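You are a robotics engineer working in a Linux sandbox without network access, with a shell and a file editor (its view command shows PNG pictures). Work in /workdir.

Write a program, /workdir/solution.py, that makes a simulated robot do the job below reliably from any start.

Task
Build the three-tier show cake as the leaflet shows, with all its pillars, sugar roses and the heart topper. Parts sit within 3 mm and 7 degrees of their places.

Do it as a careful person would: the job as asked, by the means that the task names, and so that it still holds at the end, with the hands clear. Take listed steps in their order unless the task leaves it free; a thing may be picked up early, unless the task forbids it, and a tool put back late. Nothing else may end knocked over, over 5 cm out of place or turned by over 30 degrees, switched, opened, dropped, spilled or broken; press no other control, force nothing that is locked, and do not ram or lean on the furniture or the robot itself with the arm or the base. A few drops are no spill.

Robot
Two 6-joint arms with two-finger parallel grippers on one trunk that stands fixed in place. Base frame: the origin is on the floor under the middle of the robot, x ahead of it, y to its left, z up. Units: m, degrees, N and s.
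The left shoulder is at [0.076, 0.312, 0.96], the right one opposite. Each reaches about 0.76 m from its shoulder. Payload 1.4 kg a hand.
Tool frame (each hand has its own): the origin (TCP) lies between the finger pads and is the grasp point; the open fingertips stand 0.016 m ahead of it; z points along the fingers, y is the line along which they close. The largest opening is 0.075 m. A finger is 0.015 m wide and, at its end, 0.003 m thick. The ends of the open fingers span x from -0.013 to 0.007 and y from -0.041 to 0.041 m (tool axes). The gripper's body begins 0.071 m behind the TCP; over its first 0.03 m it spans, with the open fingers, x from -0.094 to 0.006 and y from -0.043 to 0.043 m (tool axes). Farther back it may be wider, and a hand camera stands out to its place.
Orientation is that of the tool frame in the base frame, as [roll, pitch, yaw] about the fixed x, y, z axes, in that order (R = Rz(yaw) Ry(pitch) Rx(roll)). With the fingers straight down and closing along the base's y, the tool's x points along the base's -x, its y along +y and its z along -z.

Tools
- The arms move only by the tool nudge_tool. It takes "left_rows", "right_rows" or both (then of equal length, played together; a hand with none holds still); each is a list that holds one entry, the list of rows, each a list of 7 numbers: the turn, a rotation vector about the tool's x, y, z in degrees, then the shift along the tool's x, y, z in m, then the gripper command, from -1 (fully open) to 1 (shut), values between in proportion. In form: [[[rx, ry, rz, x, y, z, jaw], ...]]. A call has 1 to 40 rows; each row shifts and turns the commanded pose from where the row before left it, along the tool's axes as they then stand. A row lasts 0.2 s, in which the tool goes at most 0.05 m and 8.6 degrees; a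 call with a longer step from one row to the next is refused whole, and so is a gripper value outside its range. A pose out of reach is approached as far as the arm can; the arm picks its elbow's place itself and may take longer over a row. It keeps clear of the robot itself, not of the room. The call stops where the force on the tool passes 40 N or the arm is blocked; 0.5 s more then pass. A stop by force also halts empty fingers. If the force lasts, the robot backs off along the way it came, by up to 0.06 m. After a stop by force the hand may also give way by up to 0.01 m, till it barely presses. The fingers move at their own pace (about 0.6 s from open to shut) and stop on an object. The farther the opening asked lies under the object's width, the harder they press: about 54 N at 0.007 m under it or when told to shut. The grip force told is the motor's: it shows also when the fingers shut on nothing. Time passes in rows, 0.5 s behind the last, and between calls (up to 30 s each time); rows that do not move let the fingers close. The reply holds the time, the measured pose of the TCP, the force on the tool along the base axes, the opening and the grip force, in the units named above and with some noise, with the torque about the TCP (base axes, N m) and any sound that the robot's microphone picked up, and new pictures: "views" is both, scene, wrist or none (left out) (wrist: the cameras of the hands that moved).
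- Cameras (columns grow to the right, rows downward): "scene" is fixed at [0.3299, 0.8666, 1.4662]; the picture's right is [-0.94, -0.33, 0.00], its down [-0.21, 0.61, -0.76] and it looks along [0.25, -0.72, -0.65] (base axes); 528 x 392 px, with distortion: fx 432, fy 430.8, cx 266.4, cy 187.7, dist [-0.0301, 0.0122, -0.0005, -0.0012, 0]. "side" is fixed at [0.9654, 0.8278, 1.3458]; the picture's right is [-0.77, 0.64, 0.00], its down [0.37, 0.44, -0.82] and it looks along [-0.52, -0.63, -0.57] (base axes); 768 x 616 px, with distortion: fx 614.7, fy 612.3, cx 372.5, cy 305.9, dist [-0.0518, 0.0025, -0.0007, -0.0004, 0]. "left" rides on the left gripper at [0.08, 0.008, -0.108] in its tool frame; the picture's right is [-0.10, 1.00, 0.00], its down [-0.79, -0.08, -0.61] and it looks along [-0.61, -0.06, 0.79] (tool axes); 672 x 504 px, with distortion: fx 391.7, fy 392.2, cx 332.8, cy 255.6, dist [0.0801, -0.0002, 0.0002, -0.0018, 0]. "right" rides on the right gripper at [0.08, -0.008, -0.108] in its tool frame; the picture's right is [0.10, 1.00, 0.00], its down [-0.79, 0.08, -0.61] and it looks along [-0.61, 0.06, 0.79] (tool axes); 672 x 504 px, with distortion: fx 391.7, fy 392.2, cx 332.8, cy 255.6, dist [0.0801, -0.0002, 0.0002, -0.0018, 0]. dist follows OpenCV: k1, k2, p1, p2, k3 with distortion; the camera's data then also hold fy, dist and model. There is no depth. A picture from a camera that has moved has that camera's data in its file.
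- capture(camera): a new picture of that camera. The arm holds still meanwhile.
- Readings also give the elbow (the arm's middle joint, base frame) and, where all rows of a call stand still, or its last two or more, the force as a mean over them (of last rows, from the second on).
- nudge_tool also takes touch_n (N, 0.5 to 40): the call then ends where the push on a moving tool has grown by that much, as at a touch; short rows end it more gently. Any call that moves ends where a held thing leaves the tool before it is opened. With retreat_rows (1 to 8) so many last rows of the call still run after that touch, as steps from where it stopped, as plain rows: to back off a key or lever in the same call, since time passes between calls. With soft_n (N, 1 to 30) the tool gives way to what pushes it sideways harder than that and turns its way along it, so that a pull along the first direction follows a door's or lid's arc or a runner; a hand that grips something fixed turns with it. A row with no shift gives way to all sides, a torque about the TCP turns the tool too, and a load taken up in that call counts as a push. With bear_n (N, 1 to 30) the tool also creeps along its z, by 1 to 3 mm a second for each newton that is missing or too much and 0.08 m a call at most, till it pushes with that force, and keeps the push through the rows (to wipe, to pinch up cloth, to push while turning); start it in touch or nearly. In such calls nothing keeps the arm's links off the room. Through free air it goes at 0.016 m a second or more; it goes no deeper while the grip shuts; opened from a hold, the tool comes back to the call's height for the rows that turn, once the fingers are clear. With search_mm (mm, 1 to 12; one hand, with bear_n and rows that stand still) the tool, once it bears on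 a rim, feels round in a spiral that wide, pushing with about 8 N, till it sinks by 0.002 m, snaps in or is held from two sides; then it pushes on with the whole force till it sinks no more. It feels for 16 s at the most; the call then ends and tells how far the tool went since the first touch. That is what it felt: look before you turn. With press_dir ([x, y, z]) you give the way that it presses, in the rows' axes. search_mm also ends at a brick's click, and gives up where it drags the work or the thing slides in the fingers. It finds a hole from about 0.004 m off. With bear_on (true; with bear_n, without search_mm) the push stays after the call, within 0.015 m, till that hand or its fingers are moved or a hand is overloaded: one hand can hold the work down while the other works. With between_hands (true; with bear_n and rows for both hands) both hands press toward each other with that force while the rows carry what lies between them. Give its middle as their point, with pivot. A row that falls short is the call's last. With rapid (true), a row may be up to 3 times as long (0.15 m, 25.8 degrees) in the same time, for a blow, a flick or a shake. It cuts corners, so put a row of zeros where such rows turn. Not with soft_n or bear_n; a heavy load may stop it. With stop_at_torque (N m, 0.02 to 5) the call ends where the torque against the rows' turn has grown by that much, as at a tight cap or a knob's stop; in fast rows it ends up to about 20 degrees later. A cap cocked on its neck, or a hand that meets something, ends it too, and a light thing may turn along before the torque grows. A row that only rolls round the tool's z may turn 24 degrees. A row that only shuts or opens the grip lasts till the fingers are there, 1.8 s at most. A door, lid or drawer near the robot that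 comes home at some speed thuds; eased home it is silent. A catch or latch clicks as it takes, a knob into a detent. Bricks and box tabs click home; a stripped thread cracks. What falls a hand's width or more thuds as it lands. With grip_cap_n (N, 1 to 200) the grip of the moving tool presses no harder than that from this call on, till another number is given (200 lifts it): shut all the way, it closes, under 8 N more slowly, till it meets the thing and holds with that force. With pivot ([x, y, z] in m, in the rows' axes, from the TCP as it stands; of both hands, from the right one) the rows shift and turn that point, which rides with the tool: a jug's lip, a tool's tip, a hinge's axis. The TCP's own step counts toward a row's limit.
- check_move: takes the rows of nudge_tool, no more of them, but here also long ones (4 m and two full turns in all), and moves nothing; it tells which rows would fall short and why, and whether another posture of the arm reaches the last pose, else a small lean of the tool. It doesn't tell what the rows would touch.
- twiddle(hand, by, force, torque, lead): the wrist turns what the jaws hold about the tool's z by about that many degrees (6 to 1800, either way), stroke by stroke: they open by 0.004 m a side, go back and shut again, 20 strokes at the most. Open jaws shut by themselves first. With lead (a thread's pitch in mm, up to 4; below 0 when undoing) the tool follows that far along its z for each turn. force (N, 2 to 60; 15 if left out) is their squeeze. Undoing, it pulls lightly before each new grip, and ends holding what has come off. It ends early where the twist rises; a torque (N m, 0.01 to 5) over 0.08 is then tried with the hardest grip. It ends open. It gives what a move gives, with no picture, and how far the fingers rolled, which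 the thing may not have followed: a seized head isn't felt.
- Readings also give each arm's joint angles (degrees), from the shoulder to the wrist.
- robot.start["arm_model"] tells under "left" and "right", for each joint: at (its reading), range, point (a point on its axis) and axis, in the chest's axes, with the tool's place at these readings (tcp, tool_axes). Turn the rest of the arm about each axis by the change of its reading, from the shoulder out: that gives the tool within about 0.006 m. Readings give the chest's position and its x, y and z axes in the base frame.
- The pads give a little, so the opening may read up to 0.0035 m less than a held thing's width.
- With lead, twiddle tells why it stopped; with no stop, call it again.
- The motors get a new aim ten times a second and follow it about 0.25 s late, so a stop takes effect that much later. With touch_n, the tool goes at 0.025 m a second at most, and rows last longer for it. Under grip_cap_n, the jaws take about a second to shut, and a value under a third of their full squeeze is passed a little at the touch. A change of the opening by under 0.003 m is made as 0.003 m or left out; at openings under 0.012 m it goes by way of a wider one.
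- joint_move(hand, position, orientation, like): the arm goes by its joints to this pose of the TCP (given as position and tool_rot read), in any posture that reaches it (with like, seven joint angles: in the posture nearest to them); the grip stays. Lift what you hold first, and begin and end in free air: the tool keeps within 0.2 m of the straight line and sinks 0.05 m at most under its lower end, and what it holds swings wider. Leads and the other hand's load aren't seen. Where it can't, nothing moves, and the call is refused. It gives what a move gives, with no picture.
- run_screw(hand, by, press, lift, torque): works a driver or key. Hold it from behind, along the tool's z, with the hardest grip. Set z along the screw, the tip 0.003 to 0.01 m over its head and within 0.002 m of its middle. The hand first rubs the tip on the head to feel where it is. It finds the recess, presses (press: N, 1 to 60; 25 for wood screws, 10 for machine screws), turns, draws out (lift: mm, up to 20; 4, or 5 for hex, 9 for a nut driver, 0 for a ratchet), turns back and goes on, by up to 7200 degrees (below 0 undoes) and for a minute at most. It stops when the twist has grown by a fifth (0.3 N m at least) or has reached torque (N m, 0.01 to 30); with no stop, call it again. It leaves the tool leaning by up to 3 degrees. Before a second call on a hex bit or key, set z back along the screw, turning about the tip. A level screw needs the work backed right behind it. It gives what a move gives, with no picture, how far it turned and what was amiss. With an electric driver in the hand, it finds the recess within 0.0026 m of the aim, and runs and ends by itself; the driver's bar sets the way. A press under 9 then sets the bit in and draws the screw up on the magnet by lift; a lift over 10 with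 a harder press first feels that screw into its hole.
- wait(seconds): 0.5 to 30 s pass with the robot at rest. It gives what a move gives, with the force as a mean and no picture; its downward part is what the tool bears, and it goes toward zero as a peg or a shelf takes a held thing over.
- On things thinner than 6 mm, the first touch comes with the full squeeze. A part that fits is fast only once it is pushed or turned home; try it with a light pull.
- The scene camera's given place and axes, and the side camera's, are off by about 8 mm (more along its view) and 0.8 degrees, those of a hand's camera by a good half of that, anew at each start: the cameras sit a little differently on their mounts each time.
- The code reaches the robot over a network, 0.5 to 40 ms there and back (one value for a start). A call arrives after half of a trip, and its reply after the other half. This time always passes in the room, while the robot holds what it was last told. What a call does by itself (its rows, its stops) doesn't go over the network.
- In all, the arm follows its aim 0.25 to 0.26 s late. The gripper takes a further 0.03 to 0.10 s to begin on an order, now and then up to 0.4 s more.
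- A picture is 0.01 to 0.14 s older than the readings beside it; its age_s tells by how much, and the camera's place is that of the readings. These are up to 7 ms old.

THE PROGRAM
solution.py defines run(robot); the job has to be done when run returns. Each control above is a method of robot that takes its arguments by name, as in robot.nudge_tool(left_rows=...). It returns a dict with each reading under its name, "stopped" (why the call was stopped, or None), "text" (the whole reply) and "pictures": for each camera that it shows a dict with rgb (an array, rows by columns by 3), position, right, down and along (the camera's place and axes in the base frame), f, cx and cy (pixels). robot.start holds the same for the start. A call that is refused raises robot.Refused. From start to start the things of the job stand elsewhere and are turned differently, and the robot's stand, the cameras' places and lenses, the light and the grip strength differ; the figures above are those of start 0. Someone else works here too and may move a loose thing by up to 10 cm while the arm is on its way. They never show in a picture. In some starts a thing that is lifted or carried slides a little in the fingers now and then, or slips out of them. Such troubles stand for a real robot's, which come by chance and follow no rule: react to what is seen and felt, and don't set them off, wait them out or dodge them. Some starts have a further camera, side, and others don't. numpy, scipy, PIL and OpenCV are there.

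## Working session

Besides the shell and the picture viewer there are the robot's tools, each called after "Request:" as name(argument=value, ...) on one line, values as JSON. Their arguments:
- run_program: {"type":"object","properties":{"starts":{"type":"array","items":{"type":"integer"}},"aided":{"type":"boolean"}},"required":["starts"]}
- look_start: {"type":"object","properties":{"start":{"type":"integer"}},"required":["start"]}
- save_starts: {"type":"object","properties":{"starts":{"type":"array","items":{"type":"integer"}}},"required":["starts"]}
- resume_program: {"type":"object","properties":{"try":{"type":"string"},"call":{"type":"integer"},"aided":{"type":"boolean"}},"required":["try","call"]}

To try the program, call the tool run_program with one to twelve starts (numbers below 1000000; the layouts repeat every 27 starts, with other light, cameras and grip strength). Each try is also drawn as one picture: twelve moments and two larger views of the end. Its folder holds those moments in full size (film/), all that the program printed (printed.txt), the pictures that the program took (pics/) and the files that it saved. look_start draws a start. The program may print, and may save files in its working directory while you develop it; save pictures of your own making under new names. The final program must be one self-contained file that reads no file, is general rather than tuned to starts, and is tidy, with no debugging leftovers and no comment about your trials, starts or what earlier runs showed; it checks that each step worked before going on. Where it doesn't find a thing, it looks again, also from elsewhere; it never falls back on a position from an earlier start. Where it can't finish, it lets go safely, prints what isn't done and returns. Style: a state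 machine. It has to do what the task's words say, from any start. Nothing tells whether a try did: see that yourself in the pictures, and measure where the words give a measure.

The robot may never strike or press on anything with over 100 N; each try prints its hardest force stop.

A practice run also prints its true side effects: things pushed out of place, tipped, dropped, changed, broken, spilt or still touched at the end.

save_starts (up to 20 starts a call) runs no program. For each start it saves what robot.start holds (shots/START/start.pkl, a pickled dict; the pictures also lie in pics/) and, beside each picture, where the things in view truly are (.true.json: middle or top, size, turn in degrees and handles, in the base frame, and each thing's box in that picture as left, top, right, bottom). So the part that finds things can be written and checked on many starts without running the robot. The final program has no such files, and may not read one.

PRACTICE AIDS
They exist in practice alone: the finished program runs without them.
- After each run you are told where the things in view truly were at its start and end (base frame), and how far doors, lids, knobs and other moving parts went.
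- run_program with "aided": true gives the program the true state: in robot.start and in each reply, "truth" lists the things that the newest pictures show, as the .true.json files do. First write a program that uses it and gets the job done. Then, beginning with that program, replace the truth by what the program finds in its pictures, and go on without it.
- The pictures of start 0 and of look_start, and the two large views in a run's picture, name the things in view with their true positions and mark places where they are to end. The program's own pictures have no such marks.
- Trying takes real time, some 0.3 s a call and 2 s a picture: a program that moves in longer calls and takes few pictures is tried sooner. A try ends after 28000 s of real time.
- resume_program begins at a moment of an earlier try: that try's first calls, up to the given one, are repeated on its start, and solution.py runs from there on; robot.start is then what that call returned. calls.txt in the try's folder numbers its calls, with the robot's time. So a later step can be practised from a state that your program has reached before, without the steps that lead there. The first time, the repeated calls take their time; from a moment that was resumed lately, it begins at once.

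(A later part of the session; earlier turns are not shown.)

```bash
cd /workdir && cat src/30_picture* src/40_belief* src/50_sight*
```

```text
# ---------------------------------------------------------------- pictures

def smooth_step(value, low, high):
    return np.clip((value - low) / (high - low), 0, 1)


def lookup(image, pixels):
    """Interpolated values of an image at an array of (column, row) pairs."""
    flat = np.asarray(pixels, np.float32).reshape(-1, 2)
    padded = np.zeros((-(-max(len(flat), 1) // 1024) * 1024, 2), np.float32)
    padded[:len(flat)] = flat
    values = cv2.remap(image, padded.reshape(-1, 1024, 2), None, cv2.INTER_LINEAR, borderMode=cv2.BORDER_REPLICATE)
    return values.reshape(len(padded), -1)[:len(flat)].reshape(pixels.shape[:-1] + image.shape[2:])


class Picture:
    """One camera picture: its lens, and its colours as brightness, redness and yellowness."""

    def __init__(self, data):
        self.rgb = np.asarray(data['rgb'])
        self.read_pose = frame(orthonormal(np.array([data['right'], data['down'], data['along']]).T), data['position'])
        self.focal = np.array([data['f'], data.get('fy', data['f'])])
        self.middle = np.array([data['cx'], data['cy']])
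        self.lens = np.array(data.get('dist', np.zeros(5)), float)
        self.size = np.array(self.rgb.shape[1::-1])
        rgb = cv2.GaussianBlur(self.rgb.astype(np.float32), (0, 0), 0.7)
        rgb *= self.white_balance(rgb)
        red, green, blue = np.moveaxis(np.log(rgb + 8), 2, 0)
        self.bright, self.red, self.yellow = (red + green + blue) / 3, red - green, green - blue
        root = np.sqrt(rgb + 8)
        self.tone = np.dstack([root.mean(2), 1.5 * (root[..., 0] - root[..., 1]), root[..., 1] - root[..., 2]])
        self.maps = {}

    @staticmethod
    def white_balance(rgb):
        """Gains that make the picture's commonest nearly grey colour neutral."""
        pixels = rgb[::4, ::4].reshape(-1, 3)
        tints = -np.diff(np.log(pixels[(pixels.min(1) > 40) & (pixels.max(1) < 245)]), axis=1)
        tint = np.zeros(2)
        for reach in (0.15, 0.1, 0.07):
            near = np.abs(tints - tint).max(1) < reach
            if near.sum() > 200:
                tint = np.median(tints[near], axis=0)
        return np.exp([-tint[0], 0, tint[1]]).astype(np.float32)

    def project(self, local):
        """Pixels of points given in the camera's axes."""
        depth = np.maximum(local[..., 2], 0.01)
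        x, y = np.clip(local[..., 0] / depth, -2, 2), np.clip(local[..., 1] / depth, -2, 2)
        k1, k2, p1, p2, k3 = self.lens
        r2 = x * x + y * y
        gain = 1 + r2 * (k1 + r2 * (k2 + r2 * k3))
        bent = np.stack([x * gain + 2 * p1 * x * y + p2 * (r2 + 2 * x * x),
                         y * gain + 2 * p2 * x * y + p1 * (r2 + 2 * y * y)], -1)
        return bent * self.focal + self.middle

    def rays(self, pixels):
        """Directions of pixels in the camera's axes."""
        matrix = np.array([[self.focal[0], 0, self.middle[0]], [0, self.focal[1], self.middle[1]], [0, 0, 1]])
        flat = cv2.undistortPoints(np.array(pixels, float).reshape(-1, 1, 2), matrix, self.lens)[:, 0]
        return unit(np.c_[flat, np.ones(len(flat))])

    def holds(self, pixels, margin=4):
        return ((pixels > margin) & (pixels < self.size - 1 - margin)).all(-1)

    def likeness(self, material):
        """How much each pixel looks like a material, from 0 to 1."""
        if material not in self.maps:
            self.maps[material] = self.classify(material).astype(np.float32)
        return self.maps[material]

    def classify(self, material):
        bright, red, yellow = self.bright, self.red, self.yellow
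        if material == 'cake':
            return (smooth_step(red, 0.06, 0.22) * smooth_step(yellow, -0.12, -0.02) * smooth_step(red, 1.1, 0.8)
                    * smooth_step(red - 0.55 * yellow, 0.03, 0.17))
        if material == 'pink':
            return smooth_step(red, 0.12, 0.28) * smooth_step(yellow, 0.1, -0.03) * smooth_step(red, 1.1, 0.8)
        if material == 'red':
            return smooth_step(red, 0.6, 1.0) * smooth_step(yellow, 0.35, 0.1)
        if material == 'yellow':
            return smooth_step(yellow, 0.45, 0.8) * smooth_step(red - 0.2 * yellow, 0.2, 0.05)
        if material == 'gold':
            return smooth_step(yellow, 0.2, 0.9) * smooth_step(red, -0.06, 0.04)
        if material == 'wood':
            return (smooth_step(red, 0.06, 0.16) * smooth_step(yellow - red, -0.05, 0.05)
                    * smooth_step(yellow, 1.0, 0.7) * smooth_step(red, 0.6, 0.45))
        if material == 'dark':
            return smooth_step(cv2.medianBlur(np.uint8(bright * 40), 25) / 40 - bright, 0.05, 0.8)
        grey = smooth_step(np.hypot(red, 0.6 * (yellow - 0.03)), 0.22, 0.1)
        if material == 'white':
            return grey * (0.5 + 0.5 * smooth_step(bright - cv2.blur(bright, (61, 61)), -0.1, 0.4))
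        return grey * (0.5 + 0.5 * smooth_step(bright, 5.0, 3.8))


# ---------------------------------------------------------------- what is where

def spread(shift=(0, 0, 0), angle=(0, 0, 0)):
    """Standard deviations of a pose, from mm and degrees."""
    return np.r_[np.broadcast_to(shift, 3) * MM, np.broadcast_to(angle, 3) * DEG]


class Belief:
    """One Gaussian over the errors of all frames: joints, camera mounts and things."""

    def __init__(self):
        self.frames, self.covariance = [], np.zeros((0, 0))

    def add(self, owner, deviations):
        size = len(self.covariance)
        self.covariance = np.pad(self.covariance, (0, len(deviations)))
        slot = np.arange(size, size + len(deviations))
        self.covariance[slot, slot] = np.square(deviations)
        self.frames.append(owner)
        return slot

    def loosen(self, slot, root):
        self.covariance[np.ix_(slot, slot)] += root @ root.T

    def forget(self, slot, deviations, keep=0.0):
        self.covariance[slot, :] *= keep
        self.covariance[:, slot] *= keep
        self.loosen(slot, np.diag(np.sqrt(1 - keep ** 2) * deviations))

    def correct(self, change):
        for owner in self.frames:
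            owner.correct(change)

    def snapshot(self):
        return self.covariance.copy(), [owner.value.copy() for owner in self.frames]

    def restore(self, snapshot):
        self.covariance = snapshot[0].copy()
        for owner, value in zip(self.frames, snapshot[1]):
            owner.value = value.copy()

    def root(self):
        """A matrix that takes unit normal noise to errors."""
        values, vectors = np.linalg.eigh(self.covariance)
        keep = values > 1e-14
        return vectors[:, keep] * np.sqrt(values[keep])


class Solid:
    """A shape that rides on a frame (or on the base); what lies within `halo` of it counts as hidden."""

    def __init__(self, parent, local, shape, halo=0.0):
        self.parent, self.value, self.shape, self.halo = parent, np.array(local), shape, halo

    @property
    def pose(self):
        return self.parent.pose @ self.value if self.parent else self.value

    def slope(self):
        return self.parent.slope()

    @property
    def base(self):
        """The thing at the bottom of the pile that this one is part of."""
        return self.parent.base if self.parent else self

    def rides_on(self, other):
        return self is other or isinstance(self.parent, Solid) and self.parent.rides_on(other)


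class Body(Solid):
    """A solid, or a bare frame, whose place on its parent is in doubt."""

    def __init__(self, belief, name, parent, local, deviations, shape=None):
        super().__init__(parent, local, shape)
        self.belief, self.name = belief, name
        self.slot = belief.add(self, deviations)

    def attach(self, parent, local, deviations):
        self.parent, self.value = parent, np.array(local)
        self.belief.forget(self.slot, deviations)

    def loosen(self, deviations):
        """Adds doubt: along its parent's axes if it has a parent, else along its own."""
        self.belief.loosen(self.slot, (adjoint(inverse(self.value)) if self.parent else np.eye(6)) * deviations)

    def correct(self, change):
        twist = change[self.slot]
        if twist.any():
            self.value = self.value @ frame(turn(twist[3:]), twist[:3])

    def slope(self):
        """The twist of this frame for each error of the belief."""
        slope = self.parent.slope() if self.parent else np.zeros((6, len(self.belief.covariance)))
        slope[:, self.slot] += adjoint(self.pose)
        return slope


class Joints:
    """The tool's frame as the errors of an arm's foot and of its joint readings place it."""

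    def __init__(self, belief, chain):
        self.chain, self.angles = chain, chain.rest
        self.foot = Body(belief, 'foot', None, offset(*chain.points[0]), spread(4, 0.5))
        self.value = np.zeros(6)
        self.slot = belief.add(self, np.radians([0.8, 0.7, 0.8, 2.2, 1.3, 3.0]))

    @property
    def stand(self):
        return self.foot.pose @ offset(*-self.chain.points[0])

    def links(self, angles):
        return self.stand @ self.chain.links(angles + self.value)

    @property
    def pose(self):
        return self.links(self.angles)[5] @ self.chain.tool

    def correct(self, change):
        self.value = self.value + change[self.slot]

    def slope(self):
        links, slope = self.links(self.angles), self.foot.slope()
        axes = rotate(links[:, :3, :3], self.chain.axes)
        points = rotate(links[:, :3, :3], self.chain.points) + links[:, :3, 3]
        slope[:, self.slot] += np.c_[np.cross(points, axes), axes].T
        return slope


# ---------------------------------------------------------------- fitting shapes to pictures

def hidden(eye, points, solids):
    """Whether any of the solids lies between the eye and each point."""
    covered, points = np.zeros(len(points), bool), points + 4 * MM * unit(eye - points)
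    for solid in solids:
        back = inverse(solid.pose)
        local_eye, local_points = apply(back, eye), apply(back, points)
        for hull in solid.shape.hulls:
            covered |= hull.hides(local_eye, local_points, solid.halo)
    return covered


class Sight:
    """A picture together with the frame of its camera; fits the belief to the edges in it."""
    EDGE_NOISE = 1.6
    CANDIDATES = 5
    ROUND = ('board', 'cake', 'plate')

    def __init__(self, picture, camera, solids):
        self.picture, self.camera, self.solids, self.belief = picture, camera, solids, camera.belief
        self.random = np.random.default_rng(0)
        self.shares = {}

    @property
    def eye(self):
        return self.camera.pose[:3, 3]

    def pixels(self, points):
        return self.picture.project(apply(inverse(self.camera.pose), points))

    def outline(self, body, spacing):
        """The body's edges in the base frame, about `spacing` pixels apart."""
        pose, eye = body.pose, self.eye
        step = spacing * max(length(pose[:3, 3] - eye), 0.1) / self.picture.focal[0]
        return body.shape.edges(apply(inverse(pose), eye), step).placed(pose)

    def edges(self, body, spacing=7.0):
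        """Those of the body's edges that the picture shows."""
        edges, eye = self.outline(body, spacing), self.eye
        ahead = (edges.points - eye) @ self.camera.pose[:3, 2] > 0.03
        edges = edges[ahead & self.picture.holds(self.pixels(edges.points))]
        return edges[~hidden(eye, edges.points, [solid for solid in self.solids if solid is not body])]

    def normals(self, edges):
        """The edges' pixels, their normals in the picture, and how a shift of each point moves it along those."""
        pixels = self.pixels(edges.points)
        flow = np.stack([(self.pixels(edges.points + 1e-5 * axis) - pixels) / 1e-5 for axis in np.eye(3)], -1)
        normal = unit(np.einsum('nij,nj->ni', flow, edges.along))[:, ::-1] * [1, -1]
        normal *= np.where(np.einsum('ni,nij,nj->n', normal, flow, edges.outward) < 0, -1, 1)[:, None]
        return pixels, normal, np.einsum('ni,nij->nj', normal, flow)

    def candidates(self, edges, pixels, normal, reach):
        """The best few edges of the picture along each normal: their offsets and merits."""
        offsets = np.arange(-reach - 3, reach + 4)
        line = pixels[:, None] + offsets[:, None] * normal[:, None]
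        side = 2 * normal[:, None, ::-1] * [1, -1]
        tones = [lookup(self.picture.tone, line + k * side) for k in (-1, 0, 1)]
        tone = sum(tones) / 3
        across = length(tone[:, 4:-2] - tone[:, 2:-4])
        strength = np.maximum(across - 0.35 * length(tones[2] - tones[0])[:, 3:-3], 0)
        merit = strength ** 2 / (strength ** 2 + 0.45 ** 2)
        fall = np.zeros_like(merit)
        for names, sign in ((edges.inner, 1), (edges.outer, -1)):
            for material in sorted(set(names) - {''}):
                rows = (names == material) & (edges.inner != edges.outer)
                like = lookup(self.picture.likeness(material), line[rows])
                own, other = [(like[:, :-6] + like[:, 1:-5]) / 2, (like[:, 5:-1] + like[:, 6:]) / 2][::sign]
                fall[rows] += np.maximum(own - other, np.minimum(own - 0.45, 0))
        merit *= np.interp(fall, [-0.3, 0.0, 0.4], [0.05, 0.35, 1.0])
        before, here, after = across[:, :-2], across[:, 1:-1], across[:, 2:]
        peak = (here > before) & (here >= after) & self.picture.holds(line[:, 4:-4], 2)
        exact = offsets[4:-4] + 0.5 * (before - after) / np.minimum(before - 2 * here + after, -1e-6)
        merit = np.where(peak, merit[:, 1:-1], 0)
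        best = np.argsort(-merit * np.exp(-0.3 * (offsets[4:-4] / reach) ** 2), axis=1)[:, :self.CANDIDATES]
        return np.take_along_axis(np.where(peak, exact, 0), best, 1), np.take_along_axis(merit, best, 1)

    def match(self, slope, offsets, merits, blur, centre, starts, width):
        """Errors (in units of the prior) that bring the most edge points onto candidates."""
        guesses, noise = np.array(starts), self.EDGE_NOISE ** 2 + 4 * blur ** 2
        widths = np.where(np.arange(len(guesses)) % 3 == 1, min(width, 2.0), width)[:, None]
        for sigma in np.r_[np.geomspace(widths, 0.9, 7), [np.full_like(widths, 0.9)] * 3]:
            window = sigma ** 2 + blur ** 2
            miss = offsets - (guesses @ slope.T)[..., None]
            likely = merits * np.exp(-0.5 * miss ** 2 / window[..., None])
            total = likely.sum(2)
            weight = total / (total + 0.06) / (noise + sigma ** 2 - 0.81)
            aim = (likely * offsets).sum(2) / np.maximum(total, 1e-12)
            weighted = weight[:, None] * slope.T
            guesses = np.linalg.solve(weighted @ slope + np.eye(len(centre)),
                                      weighted @ aim[..., None] + centre[:, None])[..., 0]
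        worth = 0.4 * np.log(total + 0.06).sum(1) - 0.5 * ((guesses - centre) ** 2).sum(1)
        best = np.argmax(worth)
        return guesses[best], weight[best], total[best]

    def fit(self, bodies, round_only=False):
        """Corrects the belief; tells which share of the bodies' edge points fits (0 if too few are in view)."""
        root = self.belief.root()
        state = self.search(bodies, root)
        for attempt, most_doubt in enumerate((10.0, 3.0, 1.5, 1.0)):
            pieces = [self.edges(body) for body in bodies]
            pieces = [piece[np.isin(piece.label, self.ROUND) | (not round_only)] for piece in pieces]
            edges, owner = Edges.join(pieces), np.repeat(np.arange(len(bodies)), [len(piece.points) for piece in pieces])
            if len(owner) < 12:
                return 0.0
            pixels, normal, pull = self.normals(edges)
            twist, own = np.c_[pull, np.cross(edges.points, pull)], self.camera.slope()
            slope = np.concatenate([twist[owner == i] @ (body.slope() - own) for i, body in enumerate(bodies)]) @ root
            doubt = min(np.percentile(length(slope), 80), most_doubt)
            offsets, merits = self.candidates(edges, pixels, normal, int(3 * doubt + 4))
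            _, sizes, axes = np.linalg.svd(slope, full_matrices=False)
            axes = axes[sizes > 0.02]
            starts = self.random.normal(size=(1 if attempt > 1 else 24, len(axes)))
            starts *= np.minimum(1, doubt * np.sqrt(len(owner) / 3) / sizes[:len(axes)])
            starts[:2] = 0
            step, weight, total = self.match(slope @ axes.T, offsets, merits, edges.blur * length(pull), -axes @ state,
                                             starts, max(1.2, doubt * 0.5))
            self.belief.correct(root @ (step @ axes))
            state += step @ axes
        self.belief.covariance = root @ np.linalg.solve((slope.T * weight) @ slope + np.eye(len(state)), root.T)
        self.shares = {body: (total[owner == i] > 0.08).mean() for i, body in enumerate(bodies) if (owner == i).sum() > 7}
        return (total > 0.08).mean()

    def search(self, bodies, root):
        """Where the doubt is too wide for edges to be matched, moves the belief to where the colours fit."""
        state = np.zeros(root.shape[1])
        for narrowing in (1.0, 0.25):
            centre = bodies[0].pose[:3, 3]
            slope = adjoint(offset(*-centre)) @ (bodies[0].slope() - self.camera.slope()) @ root
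            axes = np.linalg.svd(slope, full_matrices=False)[2]
            doubt = narrowing * np.linalg.norm(slope[:3], 2)
            if doubt < 0.02 * length(centre - self.eye):
                break
            score, best = self.colour_score(bodies, doubt), np.zeros((1, len(axes)))
            for scale, count in ((1.1, int(np.clip(doubt / (0.03 * MM), 400, 4000))), (0.15, 400), (0.05, 200)):
                steps = best[np.arange(count) % len(best)] + narrowing * scale * self.random.normal(size=(count, len(axes)))
                twists = steps @ axes @ slope.T
                worth = score(frame(turn(twists[:, 3:]), centre + twists[:, :3]) @ offset(*-centre))
                best = steps[np.argsort(0.004 * length(steps + axes @ state) ** 2 - worth)[:8]]
            self.belief.correct(root @ (best[0] @ axes))
            state += best[0] @ axes
        return state

    def colour_score(self, bodies, doubt):
        """A function that tells how well the bodies' colours fit after each of many rigid motions."""
        edges = Edges.join([self.outline(body, 14.0) for body in bodies])
        edges = edges[edges.outer != 'dark']
        eye, to_camera, depth = self.eye, inverse(self.camera.pose), np.clip(doubt / 5, 5 * MM, 10 * MM)
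        across = unit(np.cross(edges.along, edges.points - eye))
        across *= np.where((across * edges.outward).sum(1) < 0, -1, 1)[:, None]
        columns, rows = np.meshgrid(*(np.arange(0, size + 8, 8) for size in self.picture.size))
        far = (length(bodies[0].pose[:3, 3] - eye) + 2 * doubt) * self.picture.rays(np.c_[columns.ravel(), rows.ravel()])
        free = ~hidden(eye, apply(self.camera.pose, far), [solid for solid in self.solids if solid not in bodies])
        free = np.float32(free).reshape(rows.shape)
        maps = {name: cv2.GaussianBlur(self.picture.likeness(name), (0, 0), 2.0) for name in sorted(set(edges.inner))}

        def score(motions):
            if len(motions) > 500:
                return np.r_[score(motions[:500]), score(motions[500:])]
            motions, total = to_camera @ motions, np.zeros(len(motions))
            for name, like in maps.items():
                points, step = edges.points[edges.inner == name], across[edges.inner == name]
                for inward, outward in ((0.4, 0.4), (0.7, 1.0)):
                    inside, outside = (self.picture.project(apply(motions, points + k * depth * step))
                                       for k in (-inward, outward))
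                    seen = self.picture.holds(inside) * self.picture.holds(outside)
                    seen = seen * lookup(free, inside / 8) * lookup(free, outside / 8)
                    total += (seen * (lookup(like, inside) - lookup(like, outside))).sum(1)
            return total / max(2 * len(edges.points), 1)
        return score

    def support(self, bodies):
        """How well the picture bears out the edges that aren't round about a cake's axis."""
        edges = Edges.join([self.edges(body, 3.0) for body in bodies])
        edges = edges[~np.isin(edges.label, self.ROUND)]
        if not len(edges.points):
            return 0.0
        offsets, merits = self.candidates(edges, *self.normals(edges)[:2], 5)
        return ((merits * np.exp(-0.5 * (offsets / 2) ** 2)).max(1) - 0.1).sum()
```

```bash
cd /workdir && cat src/55_things* src/60_hand*
```

```text
# ---------------------------------------------------------------- the parts and how they may be held

TABLE = 0.74
OPEN = 75 * MM
ON_TABLE = spread((1, 1, 0), (0, 0, 1))
AZIMUTHS = np.arange(0, 360, 5)


class Part(Body):
    """A thing that goes onto the cake. Its origin lies in the middle of the face that it rests on."""
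    symmetry = len(AZIMUTHS)
    peg_spots = [CENTRE]
    weight, least_leeway, stages = 0.0, 5.0, (0.35, 1.0)
    hover, tolerance = 7 * MM, 1.5 * MM
    side_view = (2, 9, 17, 26), (25, 15, 35, 5), 0.2
    seat = rack = None
    play = spread((0.3, 0.3, 0.2), (0.6, 0.6, 0))

    def __init__(self, belief, name):
        super().__init__(belief, name, None, offset(z=TABLE + RISER_HEIGHT * MM), ON_TABLE, self.shape_when(loose=False))

    def rest_on(self, seat, yaw):
        self.seat, seat.part, self.shape = seat, self, self.shape_when(loose=False)
        self.attach(seat.parent, seat.value @ frame(about_z(wrap(yaw, 360 / self.symmetry))), self.play)

    def ride_in(self, hand, grip, hold):
        """The fingers have closed on it at about `grip`; they centre it, and it settles toward `hold`."""
        if self.seat:
            self.seat.part = self.seat = None
        self.shape, hand.load = self.shape_when(loose=True), self
        local = inverse(hold) @ grip @ inverse(hand.tool.pose) @ self.pose
        local[1, 3] = inverse(hold)[1, 3]
        self.attach(hand.tool, local, spread((0.8, 0.5, 0.8), 1.5))

    def fills(self, gap):
        return abs(gap - self.width) < 9 * MM

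    @property
    def peg_tips(self):
        return np.array([(*spot, -self.peg) for spot in self.peg_spots])

    @property
    def corners(self):
        return np.concatenate([hull.corners for hull in self.shape.hulls] + [self.peg_tips])

    @property
    def lift(self):
        """How high over a seat it travels."""
        return self.peg + 2.5 * self.hover

    def approach(self, grasps):
        """Where the open hand comes from, and goes back to."""
        return moved(grasps, 25 * MM * (UP - grasps[..., :3, 2]))

    def holds(self):
        """The grips as they are once the part has settled between the fingers."""
        return self.grips()[0]

    @staticmethod
    def pinches(tilts, pad, tip_heights):
        """Grips that have the part's axis run through the point `pad` of the tool and the fingertips at a height."""
        rotation = tool_rotation(0.0, tilts)
        position = -rotate(rotation, np.array(pad) * MM)
        position[:, 2] = tip_heights * MM - rotate(rotation, np.array([6.5, 0, 15.5]) * MM)[:, 2]
        return frame(about_z(AZIMUTHS)) @ frame(rotation, position)[:, None]


class Rose(Part):
    peg, squeeze = 22 * MM, 30.0

    def __init__(self, belief, colour):
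        self.colour, self.width = colour, (36 if colour == 'red' else 26) * MM
        self.height, self.opening = self.width * 0.73, self.width + 20 * MM
        super().__init__(belief, colour + ' rose')

    def shape_when(self, loose):
        return rose_shape(self.colour, self.width / MM, loose)

    def grips(self):
        tilts = np.arange(15.0, 76, 4)
        grips = self.pinches(tilts, (-3, 0, 8), self.height / MM - 13.5)
        return grips, np.repeat(((tilts - 42) / 25)[:, None] ** 2, len(AZIMUTHS), 1)


class Pillar(Part):
    peg, width, opening, squeeze = 26 * MM, 24 * MM, 44 * MM, 40.0

    def __init__(self, belief, name, height):
        self.height = height * MM
        super().__init__(belief, name)

    def shape_when(self, loose):
        return pillar_shape(self.height / MM, loose)

    def grips(self):
        tilts, depths = combinations(np.arange(20, 85, 4), (26, 34))
        grips = self.pinches(tilts, (-3, 0, -2), self.height / MM - depths)
        return grips, np.repeat((((tilts - 45) / 25) ** 2 + (34 - depths) / 30)[:, None], len(AZIMUTHS), 1)


class Heart(Part):
    symmetry, peg, width, height, opening, squeeze = 2, 22 * MM, 48 * MM, 55 * MM, 68 * MM, 20.0
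    play = spread((0.3, 0.3, 0.2), (0.6, 0.6, 5))

    def shape_when(self, loose):
        return heart_shape(loose)

    def grips(self):
        """By its two edges, from about straight in front or behind."""
        tilts = np.arange(20.0, 89, 3)
        skew = np.abs(wrap(AZIMUTHS, 180))
        cost = ((tilts[:, None] - 45) / 25) ** 2 + np.where(skew <= 5, (skew / 5) ** 2, np.inf)
        return self.pinches(tilts, (-3, 0, 4), 43.5 - 11.5 * np.cos(tilts * DEG) - 9.5 * np.sin(tilts * DEG)), cost


class Tier(Part):
    symmetry, peg, opening, squeeze, least_leeway = 3, 11 * MM, OPEN, 50.0, 6.0
    pegs_seen, stages = False, (0.45, 0.72, 1.0)
    hover, tolerance = 11 * MM, 2.2 * MM
    side_view = (2, 9), (4, 0, 8, 12), 0.25
    play = spread((0.8, 0.8, 0.3), (0.3, 0.3, 1))

    def __init__(self, belief, name, size, weight, peg_spots, hole_spots):
        self.size, self.weight, self.peg_spots, self.hole_spots = size, weight, peg_spots, hole_spots
        self.height = self.width = size[2] * MM
        super().__init__(belief, name)

    def shape_when(self, loose):
        return tier_shape(*self.size, self.peg_spots, self.hole_spots)

    def approach(self, grasps):
        return moved(grasps, -0.7 * self.size[0] * MM * unit(grasps[..., :3, 2] * (1, 1, 0)))

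    def bites(self, settled):
        """Grips with one fingertip on the icing and the other finger under the plate, and their widths.

        A deep bite tips the tier as the fingers close, till it lies flat between them. A short one, for
        fingers that have to dip more, keeps the tier level by friction.
        """
        plate, radius, height = self.size
        dips, rolls, sides = combinations((2, 4, 6, 8, 10, 12, 14, 16), (-90, 90), np.arange(-2, 3) * (20 if radius > 60 else 5))
        deep = dips <= 8
        tips = np.sqrt(np.where(deep, max(radius - 21, 31), plate - 0.4 * height) ** 2 - np.maximum(np.abs(sides) - 6, 0) ** 2)
        level = frame(tool_rotation(0.0, 90.0, rolls), np.c_[-tips - 15.5, sides, 0 * sides] * MM)
        rim = apply(inverse(level), np.c_[ring_of(plate * MM, AZIMUTHS), 0 * AZIMUTHS])
        rim = tips + 15.5 - np.where(on_finger(rim, 0.0), rim[..., 2], 0).min(1) / MM
        if settled:
            dips = dips * ~deep
        else:
            tips = tips - deep * height * np.tan(dips * DEG)
        rotation, upward = tool_rotation(0.0, 90 - dips, rolls), np.c_[np.sin(dips * DEG), 0 * dips, np.cos(dips * DEG)]
        widths = height * upward[:, 2] + (rim - tips) * upward[:, 0]
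        middle = np.c_[-tips, sides, 0 * sides + height] - 15.5 * rotation[:, :, 2] - widths[:, None] / 2 * upward
        cost = np.where(deep, (dips / 9) ** 2 + (sides / 50) ** 2, 4 + (dips / 12) ** 4 + (sides / 22) ** 4)
        return frame(about_z(AZIMUTHS)) @ frame(rotation, middle * MM)[:, None], widths * MM, cost

    def holds(self):
        return self.bites(settled=True)[0]

    def grips(self):
        grips, widths, cost = self.bites(settled=False)
        blocked = on_finger(apply(inverse(self.holds()), self.peg_tips), 8 * MM).any(-1)
        return grips, (cost + 2 * (4 * MM / np.maximum(OPEN - widths, MM)) ** 4)[:, None] + np.where(blocked, np.inf, 0)


class Rack(Body):
    def __init__(self, belief, name, hole):
        super().__init__(belief, name, None, offset(z=TABLE), ON_TABLE, rack_shape(hole, []))
        self.hole = hole
        self.seats = [Seat(name, self, spot, RACK_HEIGHT) for spot in RACK_SPOTS]

    def show_empty_holes(self):
        self.shape = rack_shape(self.hole, [seat.value[:2, 3] for seat in self.seats if not seat.part])


class Seat(Solid):
    """Where a part rests on another thing, and the part that rests there."""

    def __init__(self, name, support, spot, height):
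        super().__init__(support, offset(*spot, height * MM), None)
        self.name, self.part = name, None


# ---------------------------------------------------------------- the arms

class Trouble(Exception):
    """A step didn't work."""


class Hand:
    """One arm with its gripper and camera. Poses given to it are true ones, not read ones."""
    SLACK = spread(1.5, 0.25)
    LINK_RADIUS = 42 * MM
    FRICTION = np.radians([0.12, 0.4, 0.15, 0.2, 0.25, 0.15])
    MOST_LEAD = np.radians([0.8, 1.5, 1.5, 2.0, 2.0, 1.5])
    END_MARGIN = 1.2 * DEG
    STIFFNESS = np.array([75, 75, 75, 11, 11, 11.0])

    def __init__(self, robot, belief, side):
        self.robot, self.belief, self.side = robot, belief, side
        self.chain = Chain(robot.start, side)
        self.joints = Joints(belief, self.chain)
        self.tool = Body(belief, 'tool', self.joints, np.eye(4), self.SLACK)
        self.reading = self.chain.tool
        self.take_readings(robot.start)
        self.command, self.opening, self.home, self.load = self.reading, self.gap, self.angles, None
        self.burden, self.bearing, self.bias, self.astray = 0.0, np.zeros(6), np.zeros(6), False
        self.mount = inverse(self.reading) @ Picture(robot.start['pictures'][side]).read_pose
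        self.camera = Body(belief, 'camera', self.tool, self.mount, spread((2.6, 2.8, 5.5), 0.4))
        self.palm_shapes, self.palm_balls = (palm_shape(), camera_shape(self.mount[:3, 3])), palm_balls(self.mount[:3, 3])
        self.finger_shapes = {sign: finger_shape(sign, (sign > 0) == (side == 'left')) for sign in (-1, 1)}
        self.bones = [(1, *self.chain.points[1:3]), (2, *self.chain.points[2:4]), (3, self.chain.points[3], self.chain.wrist)]
        corners = np.array(list(itertools.product((-1, 1), repeat=3))) * self.LINK_RADIUS * 0.85
        self.bone_shapes = [Shape([], [Hull(np.r_[first + corners, last + corners] / MM)]) for _, first, last in self.bones]

    @property
    def angles(self):
        return self.joints.angles

    def take_readings(self, reply):
        rotation = Rotation.from_euler('xyz', reply[self.side + '_tool_rot'], degrees=True).as_matrix()
        self.gap = reply[self.side + '_finger_gap']
        self.note_pose(frame(rotation, reply[self.side + '_position']))

    def note_pose(self, reading):
        """What pictures told of the arm's slack holds the less the farther it moves."""
        distance, angle = apart(self.reading, reading)
        keep = np.exp(-distance / 0.12 - angle / 40)
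        self.belief.forget(self.tool.slot, self.SLACK, keep)
        self.tool.value = blend(np.eye(4), self.tool.value, keep)
        angles = self.chain.solve(reading)
        self.reading = reading
        if np.isfinite(angles).all():
            self.joints.angles = angles

    def picture(self):
        picture = Picture(self.robot.capture(camera=self.side)['pictures'][self.side])
        self.note_pose(picture.read_pose @ inverse(self.mount))
        return picture

    def solve(self, goals):
        """Joint readings at which the tool truly stands at these poses."""
        return self.chain.solve(inverse(self.joints.stand) @ goals @ inverse(self.tool.value)) - self.joints.value

    def posture(self, goal):
        """Like `solve`, but where a joint would pass its end, the tool leans about what it holds instead."""
        angles, point = self.solve(goal), self.load.value[:3, 3] if self.load else np.zeros(3)

        def miss(trial):
            pose = self.pose_at(trial)
            return np.r_[apply(pose, point) - apply(goal, point), 0.02 * turn_vector(pose[:3, :3] @ goal[:3, :3].T)] / MM

        if np.isfinite(angles).all():
            low, high = np.array(self.range(self.END_MARGIN + 0.8 * DEG)) - self.sag(angles)
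            if (np.clip(angles, low, high) == angles).all():
                return angles
            nearest = least_squares(miss, np.clip(angles, low, high), bounds=(low, high))
            if length(nearest.fun) < 4:
                return nearest.x
        raise Trouble(f'a pose lies out of the {self.side} arm\'s reach')

    def range(self, margin):
        """The joints' ends, less a margin; the elbow's lower end already has one."""
        return self.chain.low + margin - 6 * DEG * (np.arange(6) == 2), self.chain.high - margin

    def pose_at(self, angles):
        return self.joints.links(angles)[..., 5, :, :] @ self.chain.tool @ self.tool.value

    def solids(self, angles=None):
        """The arm's shapes, now or in another posture; the two fingers and the palm come first."""
        tool = self.tool if angles is None else Solid(None, self.pose_at(angles), None)
        links = self.joints.links(self.angles if angles is None else angles)
        return ([Solid(tool, offset(y=sign * self.gap / 2), shape, 1.5 * MM) for sign, shape in self.finger_shapes.items()]
                + [Solid(tool, np.eye(4), shape, 3 * MM) for shape in self.palm_shapes]
                + [Solid(None, links[bone[0]], shape, 5 * MM) for bone, shape in zip(self.bones, self.bone_shapes)])

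    def balls(self, angles, gap):
        """For each posture the centres of balls that cover the arm and its load, their radii and wanted clearances."""
        finger = finger_balls() + (0, gap / 2, 0, 0, 0)
        rows = np.r_[finger, finger * (1, -1, 1, 1, 1), self.palm_balls]
        if self.load:
            points = apply(self.load.value, self.load.corners)
            rows = np.r_[rows, np.c_[points, np.tile((0, 3 * MM), (len(points), 1))]]
        links = self.joints.links(angles)
        centres = [apply(links[:, 5] @ self.chain.tool @ self.tool.value, rows[:, :3])]
        for (link, first, last), shares in zip(self.bones, ((0.7,), np.arange(0, 1, 0.2), (0.0, 1.0))):
            centres.append(apply(links[:, link], first + np.outer(shares, last - first)))
        centres = np.concatenate(centres, 1)
        extra = np.ones(centres.shape[1] - len(rows))
        return centres, np.r_[rows[:, 3], extra * self.LINK_RADIUS], np.r_[rows[:, 4], extra * 12 * MM]

    def sag(self, angles):
        """By how much the joints give under the weight that the hand bears."""
        if not self.burden:
            return np.zeros_like(angles)
        links = self.chain.links(angles)
        arms = (links[..., 5:, :, :] @ self.chain.tool @ self.load.value)[..., :3, 3] - links[..., :3, 3]
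        arms -= rotate(links[..., :3, :3], self.chain.points)
        return self.burden * np.cross(rotate(links[..., :3, :3], self.chain.axes), arms)[..., 2] / self.STIFFNESS

    def friction(self):
        return self.FRICTION + 0.1 * np.abs(self.bearing)

    def lead(self):
        """How far each joint trails its aim, beyond what the load accounts for."""
        return np.nan_to_num(self.chain.solve(self.command) - self.angles - self.bearing)

    def learn_bias(self, change):
        """A joint that has just moved through free air trails by its friction; the rest of its lead will stay."""
        bias = np.clip(self.lead() - np.sign(change) * self.friction(), -0.7 * self.MOST_LEAD, 0.7 * self.MOST_LEAD)
        self.bias += 0.6 * smooth_step(np.abs(change), 0.08 * DEG, 0.3 * DEG) * (bias - self.bias)

    def aim_for(self, angles):
        return self.chain.forward(np.clip(angles, *self.range(self.END_MARGIN)))

    def play(self, poses, **options):
        """Sends the arm through poses as its motors read them, one for each row."""
        jaw = float(np.clip(1 - 2 * self.opening / OPEN, -1, 1))
        for first in range(0, len(poses), 40):
            steps = inverse(np.array([self.command, *poses[first:first + 40]])[:-1]) @ poses[first:first + 40]
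            rows = np.c_[turn_vector(steps[:, :3, :3]) / DEG, steps[:, :3, 3], np.full(len(steps), jaw)]
            reply = self.robot.nudge_tool(**{self.side + '_rows': [rows.tolist()]}, views='none', **options)
            self.command = poses[first:first + 40][-1]
            self.take_readings(reply)
            distance, angle = apart(self.command, self.reading)
            if reply['stopped'] or distance > 60 * MM or angle > 15 or 'out of reach' in reply['text']:
                self.command, self.bearing, self.astray = self.reading, np.zeros(6), True
                raise Trouble(f'the {self.side} arm stopped: {reply["stopped"] or "it fell short"}')

    def take_new_aim(self):
        """After a stop the arm's aim is unknown; this sets it to where the arm stands."""
        angles, self.astray = self.angles + self.sag(self.angles), False
        aim = self.aim_for(angles)
        try:
            reply = self.robot.joint_move(hand=self.side, position=aim[:3, 3].tolist(), like=np.insert(angles / DEG, 2, 0).tolist(),
                                          orientation=Rotation.from_matrix(aim[:3, :3]).as_euler('xyz', degrees=True).tolist())
        except self.robot.Refused:
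            return
        self.take_readings(reply)
        self.command, self.bearing, self.bias = aim, self.sag(angles), np.zeros(6)

    @staticmethod
    def stepped(first, last, pace, swing=7.0):
        distance, angle = apart(first, last)
        count = int(max(distance / pace, angle / swing)) + 1
        return blend(first, last, np.arange(1, count + 1) / count)

    def follow(self, postures):
        """Moves straight in joint space through the postures."""
        pace, swing = (25 * MM, 6.0) if self.load else (40 * MM, 8.0)
        poses = [self.command]
        for first, last in zip([self.angles, *postures], postures):
            fine = np.linspace(first, last, int(np.abs(last - first).max() / DEG) + 2)
            fine = self.aim_for(fine + self.sag(fine) + self.bias)
            for pose, following in zip(fine[1:], [*fine[2:], None]):
                if following is None or max(np.divide(apart(poses[-1], following), (pace, swing))) > 1:
                    poses.extend(self.stepped(poses[-1], pose, 45 * MM, 8.4))
        self.bearing = self.sag(last)
        self.play(np.array(poses[1:] + poses[-1:] * 3))
        self.learn_bias((last - first) / 10)

    def slide(self, goal, pace=12 * MM):
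        """Moves straight to a pose, leading each joint by as much as its friction holds it back."""
        angles = self.posture(goal)
        way, lead = np.sign(angles - self.angles), self.lead() - self.bias
        needed = way * np.clip(way * lead, self.friction(), self.MOST_LEAD)
        lead += (needed - lead) * smooth_step(np.abs(angles - self.angles), 0.04 * DEG, 0.2 * DEG)
        self.bearing = self.sag(angles)
        aim = self.aim_for(angles + lead + self.bias + self.bearing)
        self.play(np.r_[self.stepped(self.command, aim, pace), [aim] * 2])

    def settle(self, goal, across=0.6 * MM, height=1.2 * MM, pace=12 * MM, rounds=7):
        """Slides through free air again and again until the readings say that the tool is there."""
        goal = self.pose_at(self.posture(goal))
        point = self.load.value[:3, 3] if self.load else np.zeros(3)
        for _ in range(rounds):
            miss, before = apply(goal, point) - apply(self.tool.pose, point), self.angles
            if length(miss[:2]) < across and abs(miss[2]) < height and apart(goal, self.tool.pose)[1] < 1:
                return
            self.slide(goal, pace)
            self.learn_bias(self.angles - before)

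    def grip(self, opening, force=None):
        self.opening = opening
        self.play(np.array([self.command] * (3 if force else 1)), **({'grip_cap_n': force} if force else {}))
```

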